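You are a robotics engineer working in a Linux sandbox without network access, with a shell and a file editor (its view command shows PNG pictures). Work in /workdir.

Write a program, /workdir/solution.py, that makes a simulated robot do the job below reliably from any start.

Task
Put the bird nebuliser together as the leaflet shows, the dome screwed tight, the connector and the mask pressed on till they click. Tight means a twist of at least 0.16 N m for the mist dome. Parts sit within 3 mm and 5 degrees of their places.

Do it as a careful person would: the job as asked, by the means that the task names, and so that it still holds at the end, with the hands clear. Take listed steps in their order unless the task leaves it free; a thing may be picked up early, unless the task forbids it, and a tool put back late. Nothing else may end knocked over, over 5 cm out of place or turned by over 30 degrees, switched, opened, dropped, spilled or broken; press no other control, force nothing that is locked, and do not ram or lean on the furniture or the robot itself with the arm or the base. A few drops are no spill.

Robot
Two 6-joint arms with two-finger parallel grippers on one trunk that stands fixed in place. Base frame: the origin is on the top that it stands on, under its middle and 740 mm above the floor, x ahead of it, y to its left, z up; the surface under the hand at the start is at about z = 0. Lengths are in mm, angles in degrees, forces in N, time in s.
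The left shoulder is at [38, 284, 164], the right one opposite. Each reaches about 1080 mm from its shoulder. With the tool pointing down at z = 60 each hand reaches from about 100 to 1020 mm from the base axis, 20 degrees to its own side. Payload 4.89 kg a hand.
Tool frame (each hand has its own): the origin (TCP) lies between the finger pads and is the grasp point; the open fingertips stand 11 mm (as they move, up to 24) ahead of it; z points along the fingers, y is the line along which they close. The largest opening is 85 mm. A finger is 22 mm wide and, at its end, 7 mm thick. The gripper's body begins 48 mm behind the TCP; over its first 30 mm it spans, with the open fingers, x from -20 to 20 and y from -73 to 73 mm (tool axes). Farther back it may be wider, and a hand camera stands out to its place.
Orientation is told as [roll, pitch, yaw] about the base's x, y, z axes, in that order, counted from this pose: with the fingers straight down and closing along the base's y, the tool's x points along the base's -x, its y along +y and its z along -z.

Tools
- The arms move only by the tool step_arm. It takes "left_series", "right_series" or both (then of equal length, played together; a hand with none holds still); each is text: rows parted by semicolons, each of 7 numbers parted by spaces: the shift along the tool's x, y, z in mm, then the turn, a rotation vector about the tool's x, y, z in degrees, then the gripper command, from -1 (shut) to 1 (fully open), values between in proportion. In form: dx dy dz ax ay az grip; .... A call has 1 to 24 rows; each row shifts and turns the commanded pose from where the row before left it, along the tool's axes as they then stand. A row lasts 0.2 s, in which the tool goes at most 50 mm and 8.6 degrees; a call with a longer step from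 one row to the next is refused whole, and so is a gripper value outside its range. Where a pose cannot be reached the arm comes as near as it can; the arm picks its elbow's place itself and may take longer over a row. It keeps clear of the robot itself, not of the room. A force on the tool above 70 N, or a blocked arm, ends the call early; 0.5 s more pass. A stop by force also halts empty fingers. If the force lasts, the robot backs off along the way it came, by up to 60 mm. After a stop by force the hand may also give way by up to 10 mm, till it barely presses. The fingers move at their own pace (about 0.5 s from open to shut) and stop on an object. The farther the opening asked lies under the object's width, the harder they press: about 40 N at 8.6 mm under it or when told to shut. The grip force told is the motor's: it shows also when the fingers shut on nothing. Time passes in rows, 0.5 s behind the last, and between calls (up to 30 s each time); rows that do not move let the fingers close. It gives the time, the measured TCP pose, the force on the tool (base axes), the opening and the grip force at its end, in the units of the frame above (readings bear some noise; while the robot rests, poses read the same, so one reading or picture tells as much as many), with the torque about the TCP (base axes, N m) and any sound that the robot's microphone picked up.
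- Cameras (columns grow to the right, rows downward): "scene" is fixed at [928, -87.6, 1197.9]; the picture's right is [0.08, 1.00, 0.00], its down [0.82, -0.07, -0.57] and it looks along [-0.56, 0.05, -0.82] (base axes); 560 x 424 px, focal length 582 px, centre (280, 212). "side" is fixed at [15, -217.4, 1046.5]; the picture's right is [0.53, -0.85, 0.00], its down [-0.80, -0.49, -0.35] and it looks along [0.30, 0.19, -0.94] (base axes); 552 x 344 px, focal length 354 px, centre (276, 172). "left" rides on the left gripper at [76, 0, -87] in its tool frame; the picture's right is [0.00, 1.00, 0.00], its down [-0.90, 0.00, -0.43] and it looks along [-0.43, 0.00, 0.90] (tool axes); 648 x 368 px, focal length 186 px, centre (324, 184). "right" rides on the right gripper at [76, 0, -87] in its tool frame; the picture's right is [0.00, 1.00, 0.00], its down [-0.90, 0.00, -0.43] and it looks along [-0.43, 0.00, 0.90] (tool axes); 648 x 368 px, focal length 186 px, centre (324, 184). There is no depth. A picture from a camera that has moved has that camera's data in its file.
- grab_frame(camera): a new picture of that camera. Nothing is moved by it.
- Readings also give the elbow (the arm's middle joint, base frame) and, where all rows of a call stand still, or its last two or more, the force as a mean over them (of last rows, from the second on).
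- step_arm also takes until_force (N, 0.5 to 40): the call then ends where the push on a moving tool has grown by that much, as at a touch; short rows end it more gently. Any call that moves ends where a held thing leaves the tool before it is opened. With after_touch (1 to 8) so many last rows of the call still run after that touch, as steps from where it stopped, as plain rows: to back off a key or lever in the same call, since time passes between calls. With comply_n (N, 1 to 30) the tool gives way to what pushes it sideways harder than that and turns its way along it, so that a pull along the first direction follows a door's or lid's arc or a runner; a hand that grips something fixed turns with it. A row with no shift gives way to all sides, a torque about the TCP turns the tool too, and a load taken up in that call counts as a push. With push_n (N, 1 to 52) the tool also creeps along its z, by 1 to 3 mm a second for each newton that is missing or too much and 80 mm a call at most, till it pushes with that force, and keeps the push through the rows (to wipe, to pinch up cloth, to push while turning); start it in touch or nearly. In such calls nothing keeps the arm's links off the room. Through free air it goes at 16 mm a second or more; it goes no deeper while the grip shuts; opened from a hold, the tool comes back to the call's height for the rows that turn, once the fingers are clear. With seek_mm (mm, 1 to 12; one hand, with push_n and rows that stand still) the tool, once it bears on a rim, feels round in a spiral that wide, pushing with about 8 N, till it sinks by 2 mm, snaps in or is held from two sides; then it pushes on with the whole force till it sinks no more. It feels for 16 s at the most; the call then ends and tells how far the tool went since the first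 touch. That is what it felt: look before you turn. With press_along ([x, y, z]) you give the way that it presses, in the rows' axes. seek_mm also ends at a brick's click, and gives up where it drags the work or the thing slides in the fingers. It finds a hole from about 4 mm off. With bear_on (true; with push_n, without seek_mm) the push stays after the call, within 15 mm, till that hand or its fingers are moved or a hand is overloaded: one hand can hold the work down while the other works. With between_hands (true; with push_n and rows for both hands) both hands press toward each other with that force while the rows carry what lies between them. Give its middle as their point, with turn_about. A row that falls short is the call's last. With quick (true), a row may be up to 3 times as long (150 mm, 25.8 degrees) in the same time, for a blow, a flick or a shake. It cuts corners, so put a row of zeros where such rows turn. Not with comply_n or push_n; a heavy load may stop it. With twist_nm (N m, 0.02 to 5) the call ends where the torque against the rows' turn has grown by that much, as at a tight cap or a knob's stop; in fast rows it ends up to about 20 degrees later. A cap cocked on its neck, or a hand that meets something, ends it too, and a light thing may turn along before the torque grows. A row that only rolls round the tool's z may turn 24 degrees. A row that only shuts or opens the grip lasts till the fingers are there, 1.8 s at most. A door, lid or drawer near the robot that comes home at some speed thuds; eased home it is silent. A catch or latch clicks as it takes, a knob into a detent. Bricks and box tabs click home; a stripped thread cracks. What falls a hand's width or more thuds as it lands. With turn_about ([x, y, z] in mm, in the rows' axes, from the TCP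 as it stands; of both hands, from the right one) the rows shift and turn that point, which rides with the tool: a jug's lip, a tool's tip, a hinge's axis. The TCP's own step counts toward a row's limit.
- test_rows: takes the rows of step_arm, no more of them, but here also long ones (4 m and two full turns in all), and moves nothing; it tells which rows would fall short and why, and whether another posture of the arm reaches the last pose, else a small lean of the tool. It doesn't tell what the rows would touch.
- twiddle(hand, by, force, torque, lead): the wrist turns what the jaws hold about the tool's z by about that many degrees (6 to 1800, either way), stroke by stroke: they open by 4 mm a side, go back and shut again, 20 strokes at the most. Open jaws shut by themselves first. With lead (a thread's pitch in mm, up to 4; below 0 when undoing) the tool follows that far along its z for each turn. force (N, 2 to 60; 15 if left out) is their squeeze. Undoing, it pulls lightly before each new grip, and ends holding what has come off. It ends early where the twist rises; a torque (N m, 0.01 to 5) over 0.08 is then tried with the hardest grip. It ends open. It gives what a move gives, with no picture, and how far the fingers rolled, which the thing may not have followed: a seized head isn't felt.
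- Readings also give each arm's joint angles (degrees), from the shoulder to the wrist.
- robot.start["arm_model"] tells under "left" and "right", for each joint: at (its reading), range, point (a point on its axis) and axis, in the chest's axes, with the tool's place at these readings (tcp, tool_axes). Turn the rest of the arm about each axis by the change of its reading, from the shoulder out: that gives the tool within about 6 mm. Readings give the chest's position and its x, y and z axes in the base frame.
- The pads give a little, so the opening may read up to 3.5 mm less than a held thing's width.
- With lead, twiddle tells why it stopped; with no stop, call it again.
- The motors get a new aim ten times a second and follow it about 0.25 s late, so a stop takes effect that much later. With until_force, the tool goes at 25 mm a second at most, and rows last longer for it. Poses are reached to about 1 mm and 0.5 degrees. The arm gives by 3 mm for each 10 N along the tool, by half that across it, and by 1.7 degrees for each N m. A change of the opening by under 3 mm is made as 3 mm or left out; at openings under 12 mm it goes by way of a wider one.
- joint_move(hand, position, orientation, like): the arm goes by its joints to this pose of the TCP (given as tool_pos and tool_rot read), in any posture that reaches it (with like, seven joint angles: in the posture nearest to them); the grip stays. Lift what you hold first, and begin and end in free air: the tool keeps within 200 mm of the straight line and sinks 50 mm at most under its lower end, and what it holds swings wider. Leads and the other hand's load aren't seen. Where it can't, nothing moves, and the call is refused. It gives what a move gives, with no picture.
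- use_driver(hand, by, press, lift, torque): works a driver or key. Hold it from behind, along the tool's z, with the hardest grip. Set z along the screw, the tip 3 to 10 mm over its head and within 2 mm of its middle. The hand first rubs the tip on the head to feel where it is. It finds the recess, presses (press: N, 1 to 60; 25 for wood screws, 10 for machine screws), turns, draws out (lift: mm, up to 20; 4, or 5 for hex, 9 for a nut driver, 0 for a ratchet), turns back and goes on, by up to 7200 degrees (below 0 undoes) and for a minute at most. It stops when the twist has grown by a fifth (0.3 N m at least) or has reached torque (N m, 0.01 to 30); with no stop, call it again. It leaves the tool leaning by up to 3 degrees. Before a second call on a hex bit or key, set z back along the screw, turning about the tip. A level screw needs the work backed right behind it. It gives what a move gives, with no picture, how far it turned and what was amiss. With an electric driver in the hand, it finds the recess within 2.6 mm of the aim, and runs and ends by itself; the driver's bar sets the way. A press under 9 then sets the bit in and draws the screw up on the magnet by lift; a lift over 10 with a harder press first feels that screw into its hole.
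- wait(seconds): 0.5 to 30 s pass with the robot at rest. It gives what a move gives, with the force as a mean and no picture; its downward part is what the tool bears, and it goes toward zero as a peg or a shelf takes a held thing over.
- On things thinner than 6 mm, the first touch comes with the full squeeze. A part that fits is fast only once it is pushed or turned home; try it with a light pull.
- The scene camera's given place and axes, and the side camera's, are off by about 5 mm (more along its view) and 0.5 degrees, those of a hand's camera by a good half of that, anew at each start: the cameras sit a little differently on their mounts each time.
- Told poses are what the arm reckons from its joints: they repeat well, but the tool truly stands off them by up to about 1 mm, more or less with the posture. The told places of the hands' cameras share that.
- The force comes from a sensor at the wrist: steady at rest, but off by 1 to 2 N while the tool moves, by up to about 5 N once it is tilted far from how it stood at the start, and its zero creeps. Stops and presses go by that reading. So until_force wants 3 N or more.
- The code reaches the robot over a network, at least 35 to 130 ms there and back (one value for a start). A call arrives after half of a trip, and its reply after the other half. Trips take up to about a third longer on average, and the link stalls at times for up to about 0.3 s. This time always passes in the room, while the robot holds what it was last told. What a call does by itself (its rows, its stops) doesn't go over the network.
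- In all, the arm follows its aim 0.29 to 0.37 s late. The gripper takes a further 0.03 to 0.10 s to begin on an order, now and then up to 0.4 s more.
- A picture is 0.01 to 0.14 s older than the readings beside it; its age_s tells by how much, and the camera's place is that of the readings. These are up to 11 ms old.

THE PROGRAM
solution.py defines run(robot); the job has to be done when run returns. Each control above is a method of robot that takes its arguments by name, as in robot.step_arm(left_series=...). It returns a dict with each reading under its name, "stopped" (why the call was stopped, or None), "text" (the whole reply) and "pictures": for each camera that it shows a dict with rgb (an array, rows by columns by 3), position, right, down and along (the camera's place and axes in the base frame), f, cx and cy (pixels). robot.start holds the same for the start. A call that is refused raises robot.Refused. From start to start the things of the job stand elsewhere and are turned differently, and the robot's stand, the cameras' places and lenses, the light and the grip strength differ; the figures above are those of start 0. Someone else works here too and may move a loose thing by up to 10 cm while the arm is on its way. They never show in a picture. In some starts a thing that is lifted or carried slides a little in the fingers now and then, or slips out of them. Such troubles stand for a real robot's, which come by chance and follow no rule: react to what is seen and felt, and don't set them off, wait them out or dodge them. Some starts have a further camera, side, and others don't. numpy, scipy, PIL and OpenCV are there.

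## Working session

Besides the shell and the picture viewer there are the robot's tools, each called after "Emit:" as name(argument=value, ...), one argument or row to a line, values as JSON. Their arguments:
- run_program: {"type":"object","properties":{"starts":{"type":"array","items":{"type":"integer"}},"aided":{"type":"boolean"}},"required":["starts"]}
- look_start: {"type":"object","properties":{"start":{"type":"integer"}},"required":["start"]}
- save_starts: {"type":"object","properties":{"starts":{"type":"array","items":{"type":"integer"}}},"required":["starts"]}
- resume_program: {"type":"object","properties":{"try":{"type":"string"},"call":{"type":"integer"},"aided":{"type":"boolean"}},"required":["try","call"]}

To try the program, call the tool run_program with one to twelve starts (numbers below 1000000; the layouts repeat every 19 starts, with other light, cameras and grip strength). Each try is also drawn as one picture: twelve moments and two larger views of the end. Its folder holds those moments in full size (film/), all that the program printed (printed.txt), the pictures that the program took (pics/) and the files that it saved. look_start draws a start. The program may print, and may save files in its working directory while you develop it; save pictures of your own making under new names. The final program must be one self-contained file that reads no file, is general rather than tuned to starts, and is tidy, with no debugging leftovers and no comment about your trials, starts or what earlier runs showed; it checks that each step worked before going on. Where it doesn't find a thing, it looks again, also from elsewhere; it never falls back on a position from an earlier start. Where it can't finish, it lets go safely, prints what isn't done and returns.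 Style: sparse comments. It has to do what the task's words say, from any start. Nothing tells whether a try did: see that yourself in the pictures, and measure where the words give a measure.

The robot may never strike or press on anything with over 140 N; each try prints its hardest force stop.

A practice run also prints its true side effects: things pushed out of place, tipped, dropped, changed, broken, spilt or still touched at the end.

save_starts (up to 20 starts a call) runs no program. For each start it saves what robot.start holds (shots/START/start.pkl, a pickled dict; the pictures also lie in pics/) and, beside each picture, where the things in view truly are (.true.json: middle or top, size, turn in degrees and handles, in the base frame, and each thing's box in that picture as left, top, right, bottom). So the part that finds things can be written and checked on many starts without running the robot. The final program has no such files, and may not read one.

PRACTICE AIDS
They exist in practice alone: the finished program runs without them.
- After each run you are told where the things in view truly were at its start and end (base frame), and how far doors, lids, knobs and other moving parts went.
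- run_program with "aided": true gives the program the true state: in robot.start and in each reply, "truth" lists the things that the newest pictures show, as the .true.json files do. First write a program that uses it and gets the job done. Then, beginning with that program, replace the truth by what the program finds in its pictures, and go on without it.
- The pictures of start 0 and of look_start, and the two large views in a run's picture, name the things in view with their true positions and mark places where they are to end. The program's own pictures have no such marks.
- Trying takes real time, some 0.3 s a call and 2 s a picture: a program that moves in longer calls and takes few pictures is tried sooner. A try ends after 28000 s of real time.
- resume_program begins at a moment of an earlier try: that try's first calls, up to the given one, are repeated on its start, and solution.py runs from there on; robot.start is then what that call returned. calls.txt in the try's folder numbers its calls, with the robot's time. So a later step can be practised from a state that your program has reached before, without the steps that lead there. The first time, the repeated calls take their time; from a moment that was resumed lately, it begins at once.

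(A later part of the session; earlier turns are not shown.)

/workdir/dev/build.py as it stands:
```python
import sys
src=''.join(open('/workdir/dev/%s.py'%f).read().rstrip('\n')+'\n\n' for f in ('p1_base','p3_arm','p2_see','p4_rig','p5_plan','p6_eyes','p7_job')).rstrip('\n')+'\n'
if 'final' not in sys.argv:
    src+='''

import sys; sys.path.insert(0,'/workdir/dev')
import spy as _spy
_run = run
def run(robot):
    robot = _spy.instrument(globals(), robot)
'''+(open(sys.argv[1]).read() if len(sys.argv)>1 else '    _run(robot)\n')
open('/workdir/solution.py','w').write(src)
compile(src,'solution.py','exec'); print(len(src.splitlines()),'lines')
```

```bash
cd /workdir/dev; wc -l p*.py spy.py build.py load.py; cat p1_base.py p3_arm.py
```

```text
  154 p1_base.py
  343 p2_see.py
  146 p3_arm.py
  160 p4_rig.py
  169 p5_plan.py
  136 p6_eyes.py
  287 p7_job.py
   77 spy.py
   13 build.py
   33 load.py
 1518 total
"""Assembles the bird nebuliser: cup, baffle, dome (screwed), connector and mask (clicked on)."""
import itertools
import math
from dataclasses import dataclass, field, replace

import cv2
import numpy as np
from scipy import ndimage
from scipy.optimize import least_squares
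from scipy.spatial.transform import Rotation

X, Y, Z = np.eye(3)
DOWN = np.diag([-1.0, 1.0, -1.0])
HANDS = ("left", "right")
SIDE = {"left": 1, "right": -1}
OTHER = {"left": "right", "right": "left"}


class Trouble(Exception):
    """A step did not work; the caller may look again and retry."""


def unit(v):
    v = np.asarray(v, float)
    return v / np.maximum(np.linalg.norm(v, axis=-1, keepdims=True), 1e-9)


def spin(axis, degrees):
    return Rotation.from_rotvec(unit(axis) * math.radians(degrees)).as_matrix()


def angle(a, b):
    return math.degrees(math.acos(np.clip(unit(a) @ unit(b), -1, 1)))


def swing(a, b):
    """The least rotation that takes direction a to direction b."""
    axis = np.cross(a, b)
    if np.linalg.norm(axis) < 1e-9:
        axis = across(a)[0]
    return spin(axis, angle(a, b))


def across(axis):
    u = unit(np.cross(axis, Y if abs(axis[1]) < 0.9 else X))
    return u, np.cross(axis, u)


def heading(degrees):
    return np.array([math.cos(math.radians(degrees)), math.sin(math.radians(degrees)), 0.0])


@dataclass
class Pose:
    p: np.ndarray
    R: np.ndarray

    def __matmul__(self, other):
        if isinstance(other, Pose):
            return Pose(self.p + self.R @ other.p, self.R @ other.R)
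        return np.asarray(other) @ self.R.T + self.p

    def inv(self):
        return Pose(-self.R.T @ self.p, self.R.T)

    def shifted(self, by):
        return Pose(self.p + by, self.R)

    def turned(self, R, about):
        return Pose(about + R @ (self.p - about), R @ self.R)

    def toward(self, other, share):
        turn = Rotation.from_matrix(self.R.T @ other.R).as_rotvec()
        return Pose(self.p + share * (other.p - self.p),
                    self.R @ Rotation.from_rotvec(share * turn).as_matrix())

    @property
    def axis(self):
        return self.R[:, 2]


def upright(p, axis=Z):
    return Pose(np.array(p, float), swing(Z, axis))


def pointing_down(p, yaw=0.0, pitch=0.0):
    return Pose(np.array(p, float), spin(Z, yaw) @ spin(Y, pitch) @ DOWN)


# ---------------------------------------------------------------- the kit, in mm

RING = np.array([heading(a) for a in range(0, 360, 10)])


@dataclass(frozen=True)
class Part:
    name: str
    bands: tuple    # convex stretches from the bottom up, each as (radius, height) circles
    tint: str       # the colour that it is found by
    tones: tuple    # how strongly each band shows that colour
    grips: tuple    # width, lowest and highest level of stretches for the pads; the first one seats it
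    seat: float     # level of its bottom when assembled
    mouth: float    # level of its bottom where it first meets what takes it
    rests: tuple    # leans of its axis in which it can lie still
    window: tuple = None    # radius, height and tone of an opening in one end

    @property
    def circles(self):
        return np.array([circle for band in self.bands for circle in band], float)

    @property
    def length(self):
        return self.circles[:, 1].max()

    @property
    def radius(self):
        return self.circles[:, 0].max()

    def middle(self, pose):
        return pose @ (self.length / 2 * Z)

    def lowest(self, pose):
        r, h = self.circles.T
        up = pose.axis[2]
        return pose.p[2] + (h * up - r * math.sqrt(max(1 - up * up, 0))).min()

    def resting(self, spot, axis, level=0.0):
        """Its pose with its middle over the spot and its lowest point at the level."""
        pose = upright(np.array([spot[0], spot[1], 0.0]) - self.length / 2 * axis, axis)
        return pose.shifted((level - self.lowest(pose)) * Z)

    def points(self):
        return np.concatenate([r * RING[::4] + h * Z for r, h in self.circles])


CUP = Part("medicine cup", (((18, 0), (19, 1), (19, 32)),),
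           "orange", (1,), ((38, 17, 32), (38, 0, 32)), 50, 65.3, (0, 90, 180))
BAFFLE = Part("mist baffle", (((14, 0), (15.3, 2), (15.3, 7)), ((19, 7), (19, 11)), ((8.75, 11), (8.75, 25))),
              "green", (1, 1, 1), ((17.5, 12.5, 25), (38, 0, 11)), 75, 82, (0, 126, 180))
DOME = Part("mist dome", (((29, 0), (29, 16)), ((28.5, 16), (28.5, 44.5), (14.5, 56), (14.5, 58)),
                          ((11, 58), (11, 73), (10, 74))),
            "sky", (1, 0.5, 0.5), ((57, 12, 44),), 54, 62.6, (0, 90, 122), (27, 0, 0.5))
CONNECTOR = Part("ribbed connector", (((15, 0), (15, 42)), ((10.7, 42), (10.7, 55), (10, 56))),
                 "blue", (1, 1), ((30, 10, 42),), 112, 128, (0, 90, 180))
MASK = Part("beak mask", (((15, 0), (15, 20)), ((15, 20), (27.5, 50), (27.5, 55)), ((29, 55), (29, 59))),
            "black", (0, 0, 1), ((58, 42, 59), (30, 0, 18)), 152, 167, (0, 76, 180), (11, 58, 0))
PARTS = (CUP, BAFFLE, DOME, CONNECTOR, MASK)

DECK = 50.0
NECK_RADIUS = 25.0
CASE = ((-59, -53, 0), (59, 104, DECK))
SHEET_UP = np.array([0.5, 0.0, 0.866])
TABLE = ((-150, -690), (800, 690))


# ---------------------------------------------------------------- arms and clearance

class Arm:
    """Kinematics of one six-joint arm, elbow up; the left one mirrors the right."""
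    UPPER, FORE, OFFSET, WRIST, TOOL = 425.0, 392.0, 134.0, 100.0, 242.0

    def __init__(self, start, hand):
        model = start["arm_model"][hand]
        self.flip = np.array([1.0, -1.0 if hand == "left" else 1.0, 1.0])
        self.base = (np.array(start["chest position"]) + model["point"][0]) * self.flip
        limits = np.delete(np.array(model["range"]), 2, axis=0)
        self.low, self.high = limits[:, 0] + 3, limits[:, 1] - 3
        self.low[4], self.high[4] = 12, 168

    def joints(self, pose):
        x, z = pose.R[:, 0] * self.flip, pose.axis * self.flip
        c = pose.p * self.flip - self.TOOL * z - self.base
        radius = math.hypot(c[0], c[1])
        if radius < self.OFFSET + 20:
            return None
        q1 = math.atan2(c[1], c[0]) - math.asin(self.OFFSET / radius)
        out = heading(math.degrees(q1))
        side = np.cross(Z, out)
        q5 = math.acos(np.clip(z @ side, -1, 1))
        pitch = math.atan2(-z @ out, -z[2])
        r, h = c @ out - self.WRIST * math.cos(pitch), c[2] + self.WRIST * math.sin(pitch)
        bend = (r * r + h * h - self.UPPER ** 2 - self.FORE ** 2) / (2 * self.UPPER * self.FORE)
        if abs(bend) > 0.97:
            return None
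        q3 = math.acos(bend)
        q2 = math.atan2(r, h) - math.atan2(self.FORE * math.sin(q3), self.UPPER + self.FORE * bend)
        d = math.cos(pitch) * out - math.sin(pitch) * Z
        q6 = math.atan2(x @ np.cross(d, z), -x @ d)
        q = np.degrees([q1, q2, q3, q2 + q3 - pitch, q5, q6])
        return q if (q > self.low).all() and (q < self.high).all() else None

    def chain(self, qs):
        """Tool places, tool axes and the links as (end, end, radius) for rows of joint angles."""
        q1, q2, q3, q4, q5, q6 = np.radians(np.atleast_2d(qs)).T[:, :, None]
        out = np.cos(q1) * X + np.sin(q1) * Y
        side = np.cross(Z, out)
        elbow = self.base + self.UPPER * (np.sin(q2) * out + np.cos(q2) * Z)
        wrist = elbow + self.FORE * (np.sin(q2 + q3) * out + np.cos(q2 + q3) * Z)
        pitch = q2 + q3 - q4
        d = np.cos(pitch) * out - np.sin(pitch) * Z
        z = np.cos(q5) * side - np.sin(q5) * (np.sin(pitch) * out + np.cos(pitch) * Z)
        x = np.sin(q6) * np.cross(d, z) - np.cos(q6) * d
        knee = wrist + self.OFFSET * side
        centre = knee + self.WRIST * d
        base = self.base + 0 * out
        links = [(base * [1, 1, 0], base, 72), (base, base + 150 * side, 62),
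                 (base + 138 * side, elbow + 138 * side, 52), (elbow + 150 * side, elbow, 60),
                 (elbow + 7 * side, wrist + 7 * side, 43), (wrist - 10 * side, knee, 43),
                 (knee - 20 * d, centre, 42), (centre - 28 * z, centre + 100 * z, 41)]
        x, z = x * self.flip, z * self.flip
        return ((centre * self.flip + self.TOOL * z), np.stack([x, np.cross(z, x), z], axis=-1),
                [(a * self.flip, b * self.flip, r) for a, b, r in links])


def tip_reach(opening):
    """How far the fingertips stand ahead of the TCP."""
    return float(np.interp(opening, [0, 20, 40, 60, 75, 85], [24.4, 24.2, 22.6, 19.2, 15.0, 11.0]))


def hand_boxes(opening):
    tip, pad = tip_reach(opening), opening / 2
    boxes = [((-20, -32, -104), (20, 32, -48)), ((-54, -20, -120), (-28, 20, -83)),
             ((64, -22, -117), (100, 22, -83)), ((36, -10, -126), (66, 10, -104))]
    for s in (-1, 1):
        boxes += [((-11, s * pad, tip - 12), (11, s * (pad + 8), tip)),
                  ((-11, s * pad, tip - 38), (11, s * (pad + 14), tip - 8)),
                  ((-18, s * (pad + 2), tip - 56), (18, s * (pad + 32), tip - 39)),
                  ((-18, s * 30, -94), (18, s * max(66, pad + 28), tip - 62))]
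    return [(np.array(a, float), np.array(b, float)) for a, b in boxes]


def hand_points(opening):
    """Points over the gripper and its camera, in the tool's frame."""
    points = []
    for a, b in hand_boxes(opening):
        counts = np.ceil(abs(b - a) / 16).astype(int) + 1
        grid = np.array(list(np.ndindex(*counts)))
        rim = ((grid == 0) | (grid == counts - 1)).sum(1) >= 2
        points.append(a + (b - a) * grid[rim] / (counts - 1))
    points.append([38 * heading(a) - h * Z for a in range(0, 360, 30) for h in (104, 125)])
    return np.concatenate(points)


def rod(a, b, radius):
    a, b = np.array(a, float), np.array(b, float)

    def distance(points):
        v, d = points - a, b - a
        t = np.clip((v * d).sum(-1) / (d * d).sum(-1), 0, 1)
        return np.linalg.norm(v - t[..., None] * d, axis=-1) - radius
    return distance


def outside(excess):
    return np.linalg.norm(np.maximum(excess, 0), axis=-1) + np.minimum(excess.max(-1), 0)


def block(pose, low, high):
    back, low, high = pose.inv(), np.array(low), np.array(high)
    return lambda points: outside(abs(back @ points - (low + high) / 2) - (high - low) / 2)


def drum(pose, radius, low, high):
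    def distance(points):
        v = points - pose.p
        h = v @ pose.axis
        r = np.sqrt(np.maximum((v * v).sum(-1) - h * h, 0))
        return outside(np.stack([r - radius, abs(h - (low + high) / 2) - (high - low) / 2], -1))
    return distance


def stand(pose):
    """The leaflet on its stand; the pose is the middle of the sheet's lower edge."""
    box, lean = block(pose, (0, -212, 0), (195, 212, 268)), pose.R @ unit(np.cross(SHEET_UP, Y))
    return lambda points: np.maximum(box(points), (points - pose.p) @ lean)


ORIGIN = upright([0, 0, 0])
MAST = [drum(ORIGIN, 50, 0, 85), block(ORIGIN, (-112, -31, 80), (77, 31, 104)),
        rod((0, 0, 100), (-225, 0, 1100), 20)]


def clearance(arm, qs, tool_points, solids, floor=0.0):
    """The least gap between the arm, at each of these joint angles, and anything else."""
    p, R, links = arm.chain(qs)
    points = np.einsum("nij,kj->nki", R, tool_points) + p[:, None]
    radii = np.zeros(len(tool_points))
    for a, b, r in links[5:] + links[2:5]:
        if r == links[2][2]:
            far = len(radii)
        share = np.linspace(0, 1, 2 + int(np.linalg.norm(b[0] - a[0]) / 35))[:, None]
        points = np.concatenate([points, a[:, None] + share * (b - a)[:, None]], axis=1)
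        radii = np.append(radii, np.full(len(share), r))
    gap = (points[..., 2] - radii).min(1) - floor
    for solid in solids:
        gap = np.minimum(gap, (solid(points) - radii).min(1))
    for (a, b, r), n in zip(links[:5], (far, far, far, far, len(tool_points))):
        gap = np.minimum(gap, (rod(a[:, None], b[:, None], r)(points[:, :n]) - radii[:n]).min(1))
    return gap
```

```bash
cd /workdir/dev; cat p2_see.py
```

```text
# ---------------------------------------------------------------- seeing

def ramp(values, zero, one):
    return np.clip((values - zero) / (one - zero), 0, 1)


def corners(low, high):
    return np.array(list(itertools.product(*zip(low, high))), float)


def camera_pose(picture):
    u, _, vt = np.linalg.svd(np.array([picture["right"], picture["down"], picture["along"]], float).T)
    return Pose(np.array(picture["position"], float), u @ vt)


def nudge(x):
    """A small motion from a shift and a rotation vector in degrees."""
    return Pose(np.array(x[:3], float), Rotation.from_rotvec(x[3:6], degrees=True).as_matrix())


class View:
    """A hand camera's picture, balanced so that the table's grey is 1, and what hides the table in it."""
    CONTRAST = {"orange": (1, 0, -1), "green": (-0.5, 1, -0.5), "blue": (-1, 0, 1), "sky": (-1, 0, 1),
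                "black": (-0.4, -0.4, -0.2)}

    def __init__(self, picture, mount, hand, body, scenery, grey):
        self.told = camera_pose(picture)
        self.camera = self.told @ mount
        self.f, self.centre = picture["f"], np.array([picture["cx"], picture["cy"]]) - 0.5
        self.shape = picture["rgb"].shape[:2]
        self.fingers = self.cover(hand)
        spots = self.ground(np.moveaxis(np.indices(self.shape)[::-1], 0, -1), 25)
        table = ((spots[..., :2] > TABLE[0]) & (spots[..., :2] < TABLE[1])).all(-1)
        self.hidden = self.fingers | self.cover(body) | ~table
        self.case = self.cover(scenery)
        self.collar = np.zeros(self.shape, bool)
        rgb = picture["rgb"].astype(np.float32) + 3
        bare = ~self.hidden & ~self.case & (abs(spots[..., :2] - [320, 0]) < [370, 560]).all(-1)
        self.grey = np.median(rgb[bare], axis=0) if grey is None or bare.sum() > 8000 else grey
        self.rgb = rgb / self.grey
        self.stains, self.evidences = {}, {}

    def project(self, points):
        q = (points - self.camera.p) @ self.camera.R
        return q[..., :2] / np.maximum(q[..., 2:], 1e-3) * self.f + self.centre

    def faces(self, point):
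        near = (point - self.camera.p) @ self.camera.axis < 65
        return not near and (abs(self.project(point) - self.centre) < self.centre + 10).all()

    def ground(self, uv, level):
        """Where the rays of these pixels come down to the level."""
        rays = np.concatenate([(uv - self.centre) / self.f, np.ones_like(uv[..., :1])], -1) @ self.camera.R.T
        return self.camera.p + rays * (self.camera.p[2] - level) / np.maximum(-rays[..., 2:], 1e-3)

    def cover(self, bodies):
        """The pixels that convex bodies, each given by its points, take up."""
        image = np.zeros(self.shape, np.uint8)
        for points in bodies:
            depth = (points - self.camera.p) @ self.camera.axis - 8
            ahead, a, b = points[depth > 0], depth[depth > 0, None, None], depth[depth <= 0, None]
            cuts = ahead[:, None] + (points[depth <= 0] - ahead[:, None]) * a / (a - b)
            if len(ahead):
                uv = self.project(np.concatenate([ahead, cuts.reshape(-1, 3)]))
                cv2.fillConvexPoly(image, cv2.convexHull(np.round(uv).astype(np.int32)), 1)
        return cv2.dilate(image, np.ones((3, 3))) > 0

    @staticmethod
    def sample(image, uv, order=1, beyond=0.0):
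        return ndimage.map_coordinates(image, [uv[..., 1], uv[..., 0]], order=order, cval=beyond)

    def stain(self, tint):
        """How much each pixel shows of a colour, from 0 to 1."""
        if not self.stains:
            rgb = cv2.GaussianBlur(self.rgb, (0, 0), 0.6)
            (r, g, b), light = np.moveaxis(np.log(rgb), -1, 0), rgb.mean(-1)
            plain = ramp(np.ptp([r, g, b], axis=0), 0.45, 0.25)
            blue = ramp(b - g, 0.16, 0.3) * ramp(b - r, 0.3, 0.5)
            pale = ramp(b - r, 0.07, 0.15) * ramp(g - r, 0.5, 0.35) * ramp(light, 0.55, 0.7)
            self.stains = {"orange": ramp(r - b, 0.5, 0.95), "green": ramp(g - np.maximum(r, b), 0.12, 0.32),
                           "blue": blue, "sky": (np.maximum(pale, blue) + blue) / 2,
                           "black": ramp(light, 0.66, 0.5) * plain, "white": ramp(light, 1.12, 1.3) * plain,
                           "teal": ramp(np.minimum(g, b) - r, 0.03, 0.2) * (1 - blue)}
        return self.stains[tint]

    def evidence(self, tint):
        """The stain where it can be a loose part's, and where its absence tells something."""
        if tint not in self.evidences:
            free = ~(self.hidden | self.collar & (tint == "blue"))
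            stain = self.stain(tint) * free
            self.evidences[tint] = np.float32(stain), np.float32(free & (~self.case | (stain > 0.3)))
        return self.evidences[tint]

    def edges(self, tint, uv, normals, reach):
        """The nearest clear fall of a colour along each normal, and whether there is one."""
        steps = np.arange(-reach - 2.5, reach + 2.6, 0.25)
        image = self.rgb @ np.float32(self.CONTRAST[tint])
        profiles = self.sample(image, uv[:, None] + steps[:, None] * normals[:, None])
        falls = -4 * ndimage.gaussian_filter1d(profiles, 2.6, axis=1, order=1, mode="nearest")
        before, here, after = falls[:, 9:-11], falls[:, 10:-10], falls[:, 11:-9]
        peaks = here * (here >= before) * (here > after) * (1 - 0.5 * (steps[10:-10] / reach) ** 2)
        best = np.arange(len(uv)), peaks.argmax(1)
        bend = np.minimum(before[best] - 2 * here[best] + after[best], -1e-9)
        offsets = steps[10:-10][best[1]] + 0.25 * np.clip((before[best] - after[best]) / (2 * bend), -1, 1)
        return uv + offsets[:, None] * normals, peaks[best] > 0.035

    def open_at(self, uv, hidden):
        inside = (abs(uv - self.centre) < self.centre - 5).all(-1)
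        return inside & (self.sample(hidden.view(np.uint8), uv, 0) == 0)


def best_place(views, marks, low, high, step):
    """The pose on the table, out of a box of (x, y, yaw), at which the marks show their colours best."""
    step, shares = np.array(step, float), sum(weight for _, _, weight in marks if weight > 0)
    for blur in (2.5, 1.3, 0.8):
        grid = np.stack(np.meshgrid(*map(np.arange, low, high + step / 2, step)), -1).reshape(-1, 3)
        cos, sin = np.cos(np.radians(grid[:, 2])), np.sin(np.radians(grid[:, 2]))
        score = np.zeros(len(grid))
        for view in views:
            images = {tint: cv2.GaussianBlur(view.stain(tint) * ~view.fingers, (0, 0), blur) for _, tint, _ in marks}
            for (x, y, z), tint, weight in marks:
                points = np.stack([grid[:, 0] + cos * x - sin * y, grid[:, 1] + sin * x + cos * y, z + 0 * cos], 1)
                score += weight * view.sample(images[tint], view.project(points))
        best = grid[score.argmax()]
        low, high, step = best - 1.4 * step, best + 1.4 * step, 0.35 * step
    return Pose(best * [1, 1, 0], spin(Z, best[2])), score.max() / shares


def find_leaflet(views):
    drawings = {"orange": ((15, 261), (50, 205)), "green": ((-86, 260), (-51, 205)),
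                "blue": ((116, 128), (-60, 90), (143, 97)), "black": ((-162, 75), (-162, 59), (-59, 119))}
    marks = [(side * Y + up * SHEET_UP, tint, 0.4 if tint == "black" else 1)
             for tint, spots in drawings.items() for side, up in spots]
    pose, score = best_place(views, marks, (250, -400, -45), (650, 400, 45), (10, 10, 5))
    return pose if score > 0.5 else None


def find_compressor(views):
    (x0, y0, _), (x1, y1, _) = CASE
    rim = [(x, y) for x in np.linspace(-1, 1, 4) for y in np.linspace(-1, 1, 5) if max(abs(x), abs(y)) == 1]
    marks = [((x * ((x1 - x0) / 2 + out), (y0 + y1) / 2 + y * ((y1 - y0) / 2 + out), DECK), "white", weight)
             for out, weight in ((-8, 1), (10, -0.7)) for x, y in rim]
    marks += [(27 * way + DECK * Z, "teal", 1) for way in RING[::5]]
    pose, score = best_place(views, marks, (100, -400, -180), (600, 400, 165), (12, 12, 15))
    return pose if score > 0.4 else None


def deck_edges(sides):
    """Points on the outlines of the deck's ring and vents, each with the way out of the dark."""
    edges = [(28.9 * way, way) for way in RING]
    for x in 0.15 + 6.4 * (np.arange(12) - 5.5):
        edges += [(x * X + (73 + 15.8 * s) * Y, s * Y) for s in (-1, 1)]
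        edges += [((x + 1.4 * s) * X + y * Y, s * X) for s in (-1, 1) for y in (63, 83) if sides]
    points, ways = map(np.array, zip(*edges))
    return points + DECK * Z, ways


def calibrate(views, mount, compressor):
    """Fits the camera's true mounting and the compressor's pose to views of the deck; also tells the misfit."""
    def poses(x):
        return mount @ nudge(x), compressor @ nudge([*x[6:9], 0, 0, x[9]])

    def misses(x):
        camera, base = poses(x)
        rows = []
        for view, points, targets, normals in pairs:
            view.camera = view.told @ camera
            rows.append(((view.project(base @ points) - targets) * normals).sum(1) + x[10])
        return np.concatenate(rows + [0.3 * x / [3, 3, 4, 0.3, 0.3, 0.3, 20, 20, 0.4, 5, 0.5]])

    x = np.zeros(11)
    for reach in (10, 7, 4, 2, 2):
        (points, ways), (camera, base), pairs = deck_edges(reach < 3), poses(x), []
        for view in views:
            view.camera = view.told @ camera
            eye, inner = base.inv() @ view.camera.p, points - 2.5 * ways
            past_neck = inner + (eye - inner) * (CUP.mouth - DECK) / (eye[2] - DECK)
            uv = view.project(base @ points)
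            along = unit(view.project(base @ (points + np.cross(ways, Z))) - uv)
            normals = along[:, ::-1] * [1, -1]
            normals *= np.sign(((view.project(base @ (points + ways)) - uv) * normals).sum(1))[:, None]
            targets, found = view.edges("black", uv, normals, reach)
            found &= view.open_at(uv, view.fingers) & (np.hypot(*past_neck.T[:2]) > NECK_RADIUS)
            pairs.append((view, points[found], targets[found], normals[found]))
        fit = least_squares(misses, x, loss="cauchy", f_scale=0.12 * reach)
        x = fit.x
    return *poses(x), np.mean(abs(fit.fun[:-11]) < 0.5) if len(fit.fun) > 60 * len(views) else 0.0


def patches(part, pose, view):
    """The part's convex patches from far to near: outline in its own frame, the same in pixels, tone."""
    level = (pose.inv() @ view.camera.p)[2]
    layers = sorted(zip(part.bands, part.tones), key=lambda b: -max(b[0][0][1] - level, level - b[0][-1][1]))
    if part.window and (level - part.window[1]) * (part.window[1] - part.length / 2) > 0:
        layers.append(([part.window[:2]], part.window[2]))
    found = []
    for band, tone in layers:
        points = np.concatenate([r * RING + h * Z for r, h in band])
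        uv = view.project(pose @ points)
        hull = cv2.convexHull(uv.astype(np.float32), returnPoints=False)[:, 0]
        found.append((points[hull], uv[hull], tone))
    return found


FINE = 4


def paint(layers, margin):
    """The patches' tones, at FINE times the picture's resolution, and the pixel where the painting starts."""
    uv = np.clip(np.concatenate([uv for _, uv, _ in layers]), -200, 900)
    origin = np.floor(uv.min(0)).astype(int) - margin
    image = np.zeros((np.ceil(uv.max(0)).astype(int) + margin + 1 - origin)[::-1] * FINE, np.float32)
    for _, uv, tone in layers:
        cv2.fillConvexPoly(image, np.round((uv - origin + 0.5) * FINE - 0.5).clip(-9999, 9999).astype(np.int32), tone)
    return image, origin


def outline(part, pose, view):
    """Points, in the part's frame, where its tone steps in the picture, and the way down each step."""
    layers = patches(part, pose, view)
    points, normals = [], []
    for corners3, uv, _ in layers:
        for i in range(len(uv)):
            run = uv[i] - uv[i - 1]
            count = math.ceil(min(np.linalg.norm(run), 200) / 4)
            points += [corners3[i - 1] + (k + 0.5) / count * (corners3[i] - corners3[i - 1]) for k in range(count)]
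            normals += [unit(run[::-1] * [1, -1])] * count
    points, normals = np.array(points), np.array(normals)
    image, origin = paint(layers, 3)
    fine = (view.project(pose @ points) - origin + 0.5) * FINE - 0.5
    step = view.sample(image, fine - 2 * normals, 0) - view.sample(image, fine + 2 * normals, 0)
    return points[step != 0], (normals * np.sign(step)[:, None])[step != 0]


def refine(part, views, place, spreads, reaches=(5, 3, 2, 2)):
    """Fits the outline of the part at place(x) to the pictures; also tells the share of it that is found."""
    def misses(x):
        pose = place(x)
        rows = [((view.project(pose @ points) - targets) * normals).sum(1) for view, points, targets, normals in pairs]
        return np.concatenate(rows + [0.5 * x / spreads])

    x, share = np.zeros(len(spreads)), 0.0
    for reach in reaches:
        pose, pairs, count = place(x), [], 0
        for view in views:
            if view.faces(part.middle(pose)):
                points, normals = outline(part, pose, view)
                uv = view.project(pose @ points)
                targets, found = view.edges(part.tint, uv, normals, reach)
                shown = view.open_at(uv, view.fingers)
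                found &= shown
                count += shown.sum()
                pairs.append((view, points[found], targets[found], normals[found]))
        if count < 15:
            return pose, 0.0
        fit = least_squares(misses, x, loss="cauchy", f_scale=0.25 * reach, ftol=1e-4)
        x, share = fit.x, (abs(fit.fun[:-len(x)]) < 1).sum() / count
    return place(x), share


def likeness(part, pose, view, slack=0.0):
    """How well the picture shows the part, the share of it in sight, and the shift in pixels that helps most."""
    if not view.faces(part.middle(pose)):
        return 0.0, 0.0, np.zeros(2)
    layers = patches(part, pose, view)
    size = np.ptp(np.concatenate([uv for _, uv, _ in layers]), axis=0).max()
    rim, play = math.ceil(0.14 * size), math.ceil(slack * size)
    image, origin = paint(layers, rim)
    model = cv2.resize(image, None, fx=1 / FINE, fy=1 / FINE, interpolation=cv2.INTER_AREA)
    around = np.float32(cv2.distanceTransform(np.uint8(model == 0), cv2.DIST_L2, 3) <= rim)
    stain, known = (cv2.warpAffine(layer, np.float32(np.c_[np.eye(2), play - origin]),
                                   tuple(np.add(model.shape[::-1], 2 * play).tolist()), flags=cv2.INTER_NEAREST)
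                    for layer in view.evidence(part.tint))
    both, drawn, seen = (cv2.matchTemplate(a, b, cv2.TM_CCORR)
                         for a, b in ((stain, model), (known, model ** 2), (stain ** 2, around)))
    whole = (model ** 2).sum() + 1
    scores = 2 * both / (drawn + seen + 0.3 * (whole - drawn) + 3)
    best = np.unravel_index(scores.argmax(), scores.shape)
    return float(scores[best]), float(drawn[best] / whole), np.array(best)[::-1] - play


def agreement(part, pose, views, slack=0.0):
    scores, shares = np.array([likeness(part, pose, view, slack)[:2] for view in views]).T
    return scores @ shares / max(shares.sum(), 0.5)


def blobs(part, view):
    """The middles of the stains that are of about the part's size."""
    _, _, stats, centres = cv2.connectedComponentsWithStats(np.uint8(view.evidence(part.tint)[0] > 0.35))
    areas = stats[1:, cv2.CC_STAT_AREA]
    depths = (view.ground(centres[1:], 25) - view.camera.p) @ view.camera.axis
    shares = areas * (depths / view.f) ** 2 / (2 * part.radius * part.length)
    return centres[1:][(shares > 0.06) & (shares < 6) & (areas > 12)]


def sightings(part, view, compressor):
    """Resting poses of the part that the picture may show, as (likeness, pose)."""
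    focus = np.mean([h for band, tone in zip(part.bands, part.tones) if tone for _, h in band]) * Z
    case = block(compressor, *CASE)
    for uv in blobs(part, view):
        on_deck = case(view.ground(uv, DECK + 15) * [1, 1, 0]) < 1
        for level, lean in itertools.product((0, DECK)[:1 + on_deck], part.rests):
            for yaw in range(0, 360 if lean % 180 else 1, 20):
                pose = part.resting(Z, spin(heading(yaw), lean) @ Z, level)
                height = (pose @ focus)[2]
                pose = pose.shifted(view.ground(uv, height) - pose @ focus)
                score, _, shift = likeness(part, pose, view, 0.3)
                pose = pose.shifted(view.ground(uv + shift, height) - pose @ focus)
                if score > 0.45 and (case(part.middle(pose) * [1, 1, 0]) < 3) == (level > 0):
                    yield score, pose


def settle(part, pose, views):
    """The resting pose, near this one, that fits the pictures' edges best, and how good it is."""
    middle = part.middle(pose)
    pose, share = refine(part, views, lambda x: pose.turned(spin(Z, x[2]), middle).shifted([x[0], x[1], 0]),
                         np.array([20, 20, 30]))
    return agreement(part, pose, views) * (0.6 + 0.4 * share), pose


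def identify(part, views, compressor):
    """The resting pose of the part that explains the pictures best, as (score, pose)."""
    guesses = [(agreement(part, pose, views, 0.08), pose) for view in views
               for _, pose in sightings(part, view, compressor)]
    tried, best = [], (0.0, None)
    for score, pose in sorted(guesses, key=lambda guess: -guess[0]):
        alike = [angle(pose.axis, other.axis) for other in tried if abs(pose.axis[2] - other.axis[2]) < 0.1
                 and np.linalg.norm(part.middle(pose) - part.middle(other)) < 20]
        if score > max(0.45, best[0] - 0.1) and len(alike) < 3 and min(alike, default=90) > 35:
            tried.append(pose)
            score, pose = settle(part, pose, views)
            best = max(best, (score + 0.01 * pose.axis[2], pose), key=lambda option: option[0])
    return best


def in_hand(part, held, view):
    """The pose in the tool's frame of a part last known at this one, and the share of its outline found."""
    def place(x):
        return view.tool @ held.turned(spin(Y, x[3]), 12 * Z).shifted(x[:3])

    pose, share = refine(part, [view], place, np.array([2, 0.3, 2, 3]), (8, 5, 3, 2, 2))
    return view.tool.inv() @ pose, share
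```

```bash
cd /workdir/dev; cat p4_rig.py p5_plan.py
```

```text
# ---------------------------------------------------------------- moving

PARKED = {hand: pointing_down([400, 520 * SIDE[hand], 380]) for hand in HANDS}


class Rig:
    """The robot's controls in base-frame poses, with paths kept clear of the known solids."""

    def __init__(self, robot, room):
        self.robot, self.room, self.state = robot, room, robot.start
        self.arms = {hand: Arm(robot.start, hand) for hand in HANDS}
        self.asked = {hand: 85.0 for hand in HANDS}
        self.load = {hand: np.zeros((0, 3)) for hand in HANDS}
        self.aim = {hand: self.pose(hand) for hand in HANDS}
        self.clicks = 0
        self.random = np.random.default_rng(0)

    def call(self, control, **arguments):
        try:
            self.state = getattr(self.robot, control)(**arguments)
        except self.robot.Refused as refusal:
            raise Trouble(f"{control} was refused: {refusal}")
        self.clicks += any(sound in str(self.state.get("heard")) for sound in ("snap", "click"))
        return self.state

    def pose(self, hand):
        turn = Rotation.from_euler("xyz", self.state[hand + "_tool_rot"], degrees=True)
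        return Pose(np.array(self.state[hand + "_tool_pos"], float), turn.as_matrix() @ DOWN)

    def joints(self, hand):
        q = self.arms[hand].joints(self.pose(hand))
        return np.delete(self.state[hand + "_joint angles"], 2) if q is None else q

    def opening(self, hand):
        return self.state[hand + "_grip_width"]

    def points(self, hand):
        return np.concatenate([hand_points(self.opening(hand)), self.load[hand]])

    def rest_of_robot(self, hand, parked=True):
        arm = self.arms[OTHER[hand]]
        tool = PARKED[OTHER[hand]] if parked else self.pose(OTHER[hand])
        links = arm.chain(arm.joints(tool) if parked else self.joints(OTHER[hand]))[2]
        return (MAST + [rod(a[0], b[0], r + 10) for a, b, r in links]
                + [block(tool, (-60, -80, -130), (105, 80, 40))])

    def rows(self, hand, poses):
        rows, at = [], self.aim[hand]
        for pose in poses:
            step = at.inv() @ pose
            turn = Rotation.from_matrix(step.R).as_rotvec(degrees=True)
            rows.append([*step.p, *turn, self.asked[hand] / 42.5 - 1])
            at = pose
        return rows

    @staticmethod
    def series(hand, rows):
        return {hand + "_series": ";".join(" ".join(f"{v:.3f}" for v in row) for row in rows)}

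    def play(self, hand, poses, **options):
        """Runs through the poses; tells why it stopped early, or None."""
        for first in range(0, len(poses), 24):
            batch = poses[first:first + 24]
            stop = self.call("step_arm", **self.series(hand, self.rows(hand, batch)), **options)["stopped"]
            # The arm follows its aim in steps of a millimetre, so the aim is reckoned, not read.
            at = self.pose(hand)
            lost = stop or np.linalg.norm(at.p - batch[-1].p) > 2
            self.aim[hand] = at if lost else batch[-1].toward(at, 0.25)
            if stop:
                return stop
        return None

    def in_reach(self, hand, poses):
        sparse = poses[::-math.ceil(len(poses) / 24)][::-1]
        try:
            reply = self.robot.test_rows(**self.series(hand, self.rows(hand, sparse)))
        except self.robot.Refused:
            return False
        return "every row is in reach" in reply["text"]

    def straight(self, hand, goal, step):
        at = self.aim[hand]
        turn = np.degrees(Rotation.from_matrix(at.R.T @ goal.R).magnitude())
        count = max(1, math.ceil(max(np.linalg.norm(goal.p - at.p) / step, turn / 6)))
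        return [at.toward(goal, (i + 1) / count) for i in range(count)]

    def slide(self, hand, goal, step=25, **options):
        return self.play(hand, self.straight(hand, goal, step), **options)

    def hold_still(self, hand, rows=2, **options):
        return self.play(hand, [self.aim[hand]] * rows, **options)

    def set_fingers(self, hand, opening):
        self.asked[hand] = float(np.clip(opening, 0, 85))
        self.hold_still(hand, 1)
        return self.opening(hand)

    def sweep(self, hand, stations, step, turn):
        """Joint angles along straight joint-space legs, no two of them more than a step apart."""
        qs = []
        for a, b in zip(stations, stations[1:]):
            p, R, _ = self.arms[hand].chain(np.linspace(a, b, 13))
            turns = Rotation.from_matrix(R[:-1].transpose(0, 2, 1) @ R[1:]).magnitude()
            need = max(np.linalg.norm(np.diff(p, axis=0), axis=1).max() / step, np.degrees(turns.max()) / turn)
            qs += list(np.linspace(a, b, max(1, math.ceil(12 * need)) + 1)[1:])
        return np.array(qs)

    def detours(self, hand, start, goal):
        """Lists of joint angles to pass through, the plainest first."""
        arm = self.arms[hand]
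        a, b = (Pose(p[0], R[0]) for p, R, _ in map(arm.chain, (start, goal)))
        yield []
        top = max(a.p[2], b.p[2])
        for height in (top, top + 50, top + 110, top + 200, 400):
            vias = [arm.joints(end.shifted(max(height - end.p[2], 0) * Z)) for end in (a, b)]
            yield [q for q in vias if q is not None]
        random = self.random
        for _ in range(150):
            vias = []
            for end, q in ((a, start), (b, goal)):
                back = random.uniform(0, 160) * unit(random.normal(0, 0.5, 3) + Z - end.axis)
                vias.append(arm.joints(end.shifted(back)))
            p, R, _ = arm.chain(start + random.uniform() * (goal - start))
            free = random.uniform([180, -300, 200], [450, 300, 480])
            if random.uniform() < 0.7:
                vias.insert(1, arm.joints(Pose(p[0] + random.uniform() * (free - p[0]), R[0])))
            yield [q for q in vias if q is not None]

    def routes(self, hand, start, goal, points, step):
        """Lists of poses that lead from the joint angles to the goal with room to spare."""
        arm = self.arms[hand]
        end = arm.joints(goal)
        if end is None:
            return
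        solids = self.rest_of_robot(hand, parked=False) + self.room.solids()
        tight, ends = clearance(arm, [start, end], points, solids), arm.chain([start, end])[0]
        for vias in self.detours(hand, start, end):
            stations = [start, *vias, end]
            qs = self.sweep(hand, stations, 16, 7)
            away = np.linalg.norm(arm.chain(qs)[0][:, None] - ends, axis=-1)
            needed = np.minimum((tight - 3 + 0.1 * away).min(1), 22)
            if all((clearance(arm, qs[some], points, solids) >= needed[some]).all()
                   for some in (slice(0, None, 5), slice(None))):
                yield [Pose(p, R) for p, R in zip(*arm.chain(self.sweep(hand, stations, step, 8))[:2])]

    def travel(self, hand, goal):
        """Goes to the goal if there is a clear way, and tells whether there was."""
        step = 30 if len(self.load[hand]) else 45
        for poses in itertools.islice(self.routes(hand, self.joints(hand), goal, self.points(hand), step), 5):
            if self.in_reach(hand, poses):
                stop = self.play(hand, poses)
                if stop or np.linalg.norm(self.pose(hand).p - goal.p) > 6:
                    raise Trouble(f"the {hand} hand did not arrive ({stop})")
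                return True
        return False

    def park(self, hand):
        if np.linalg.norm(self.pose(hand).p - PARKED[hand].p) > 10 and not self.travel(hand, PARKED[hand]):
            raise Trouble(f"the {hand} hand has no clear way back")

# ---------------------------------------------------------------- choosing grips

@dataclass
class Room:
    """What is known of the table: the compressor, the leaflet and the parts."""
    unit: Pose = None
    leaflet: Pose = None
    loose: dict = field(default_factory=dict)
    fitted: dict = field(default_factory=dict)

    def solids(self, without=None):
        solids = [block(ORIGIN, (690, -700, 0), (900, 700, 120))]
        solids.append(stand(self.leaflet) if self.leaflet else block(ORIGIN, (330, -500, 0), (800, 500, 268)))
        if self.unit:
            solids += [block(self.unit, *CASE), drum(self.unit, NECK_RADIUS, 0, CUP.mouth),
                       block(self.unit, (-12, -75, 0), (12, 126, 6))]
        for part, pose in {**self.loose, **self.fitted}.items():
            if part is not without:
                solids += drums(part, pose)
        return solids

    def top(self):
        """The level of the highest thing on the compressor."""
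        return max([CUP.mouth] + [pose.p[2] + part.length for part, pose in self.fitted.items()])


def drums(part, pose, wider_than=0):
    return [drum(pose, max(band)[0], band[0][1], band[-1][1]) for band in part.bands if 2 * max(band)[0] > wider_than]


@dataclass
class Move:
    """A way to take a part and to put it down again, on its seat or in the open."""
    score: float
    hand: str
    grasp: Pose
    width: float
    release: Pose = None
    seats: bool = False


SLACK = 16
BACK_OFF = 55


def grasps(part, pose, grips, tilts):
    """Tool poses that take the part across its axis, each with the width there."""
    if abs(pose.axis[2]) > 0.95:
        lines = [unit(np.cross(pose.axis, heading(a))) for a in range(0, 360, 15)]
    else:
        lines = [s * unit(np.cross(Z, pose.axis)) for s in (1, -1)]
    for width, low, high in grips:
        fingers, wider = hand_points(width), drums(part, pose, width + 2)
        for y, tilt in itertools.product(lines, tilts):
            z = spin(y, tilt) @ unit(np.cross(y, np.cross(y, Z)))
            cos = -z @ pose.axis
            bite = min((high - low) / 3, 12)
            inset = bite * abs(cos) + 11 * math.sqrt(max(1 - cos * cos, 0))
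            point = pose @ ((low + inset if cos > 0.45 else high - inset if cos < -0.45 else (low + high) / 2) * Z)
            bite = min(bite, (point[2] - part.lowest(pose) - 3.5 - 11 * math.hypot(z[0], z[1])) / -z[2])
            tool = Pose(point - (tip_reach(width) - bite) * z, np.stack([np.cross(y, z), y, z], 1))
            if bite >= 2 and all(solid(tool @ fingers).min() > 0.5 for solid in wider):
                yield tool, width


class Planner:
    def __init__(self, rig, room):
        self.rig, self.room = rig, room

    def room_at(self, hand, tool, width, solids):
        """The gap left as the hand opens or shuts at this pose, backs off or lifts."""
        arm = self.rig.arms[hand]
        qs = [arm.joints(p) for p in (tool, tool.shifted(-BACK_OFF / 2 * tool.axis),
                                      tool.shifted(-BACK_OFF * tool.axis), tool.shifted(BACK_OFF * Z))]
        if any(q is None for q in qs) or tool.axis[2] > -0.42:
            return -1.0
        return clearance(arm, qs, hand_points(min(width + SLACK, 85)), solids, floor=-8).min()

    def strain(self, hand, tool):
        q = self.rig.arms[hand].joints(tool)
        return abs(q[5]) / 60 + abs(q[4] - 90) / 30 + abs(q[2] - 110) / 30

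    def roomiest(self, hand, tools, width, solids):
        """The best of these poses to let go at, as (score, pose)."""
        gaps = [(self.room_at(hand, tool, width, solids), tool) for tool in tools]
        return max([(min(gap, 30) / 3 - self.strain(hand, tool), tool) for gap, tool in gaps if gap > 1],
                   key=lambda option: option[0], default=(0.0, None))

    def around_seat(self, hand, part):
        return self.rig.rest_of_robot(hand) + [lambda p, s=s: s(p) + 6 for s in self.room.solids(part)]

    def seating(self, hand, part, held, width):
        tools = [Pose(self.room.unit.p + part.seat * Z, spin(Z, a)) @ held.inv() for a in range(0, 360, 15)]
        return self.roomiest(hand, tools, width, self.around_seat(hand, part))

    def landing(self, hand, part, held, width, spot, awkward=lambda pose: False):
        """The best pose to set the held part down at the spot, as upright as the grip allows."""
        solids = self.rig.rest_of_robot(hand) + self.room.solids(part)
        level = math.degrees(math.atan2(held.axis[0], -held.axis[2]))
        for lean in (0, 10, 25)[:2 + (part.length < 2 * part.radius)] + part.rests[1:]:
            tools = []
            for yaw, pitch in itertools.product(range(0, 360, 30), {level + lean, level - lean}):
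                tool = pointing_down(0 * Z, yaw, pitch)
                goal = part.resting(spot, (tool @ held).axis)
                if tool.axis[2] < -0.42 and not (lean > 45 and awkward(goal)):
                    tool = tool.shifted(goal.p - (tool @ held).p)
                    tools.append(tool.shifted(max(2 - (tool @ hand_points(width))[:, 2].min(), 0) * Z))
            score, tool = self.roomiest(hand, tools, width, solids)
            if tool:
                return score - lean / 8, tool
        return 0.0, None

    def options(self, part, pose, grips, tilts, max_lean):
        """Clear grips on the part, with no place yet to put it."""
        for hand in HANDS:
            solids = self.rig.rest_of_robot(hand) + self.room.solids(part)
            for tool, width in grasps(part, pose, grips, tilts):
                gap = self.room_at(hand, tool, width, solids) if angle(tool.axis, -pose.axis) <= max_lean else -1
                if gap > 3:
                    score = min(gap, 14) - self.strain(hand, tool) - angle(tool.axis, -Z) ** 2 / 450
                    yield Move(score, hand, tool, width)

    def completed(self, moves, pose, find_release):
        """Those moves for which there is a place to let go, the best first."""
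        releases, complete = {}, []
        for move in moves:
            held = move.grasp.inv() @ pose
            key = move.hand, move.width, round(50 * held.axis[0]), round(50 * held.axis[2])
            if key not in releases:
                releases[key] = find_release(move.hand, held, move.width)
            score, move.release = releases[key]
            if move.release:
                tilt = angle(move.release.axis, -Z)
                move.score += score - tilt ** 2 / 450 - 2 * (tilt > 3)
                complete.append(move)
        return sorted(complete, key=lambda move: -move.score)

    def direct(self, part, pose):
        """Moves that take the part straight to its seat."""
        tilts = (0, -12, 12, -25, 25) if abs(pose.axis[2]) > 0.95 else range(-60, 61, 5)
        moves = self.completed(self.options(part, pose, part.grips[:1], tilts, 61), pose,
                               lambda hand, held, width: self.seating(hand, part, held, width))
        return [replace(move, seats=True) for move in moves]

    def free_spots(self, part, near):
        grid = np.array([(x, y, 30.0) for x in range(140, 480, 20) for y in range(-400, 401, 20)])
        bases = [rod(b * [1, 1, 0], b, 150) for b in (arm.base * arm.flip for arm in self.rig.arms.values())]
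        free = np.min([solid(grid) for solid in self.room.solids(part) + MAST + bases], axis=0)
        score = np.minimum(free, 120) - 0.1 * np.linalg.norm(grid - near, axis=1)
        spots = []
        for i in np.argsort(-score):
            if free[i] > part.length / 2 + 20 and all(np.linalg.norm(grid[i] - s) > 90 for s in spots):
                spots.append(grid[i])
        return spots[:4]

    def staged(self, part, pose):
        """Moves that set the part down in the open, and more nearly upright where they can."""
        def awkward(goal):
            key = tuple(np.round(np.append(goal.p, 20 * goal.axis)))
            if key not in known:
                known[key] = not any(self.options(part, goal, part.grips, (-45, 45), angle(goal.axis, Z) - 40))
            return known[key]

        tilts = (0, -20, 20, -45, 45) if abs(pose.axis[2]) > 0.95 else range(-55, 56, 10)
        options, known = list(self.options(part, pose, part.grips, tilts, 180)), {}
        for spot in self.free_spots(part, pose.p):
            yield from self.completed([replace(move) for move in options], pose,
                                      lambda hand, held, width: self.landing(hand, part, held, width, spot, awkward))[:6]
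```

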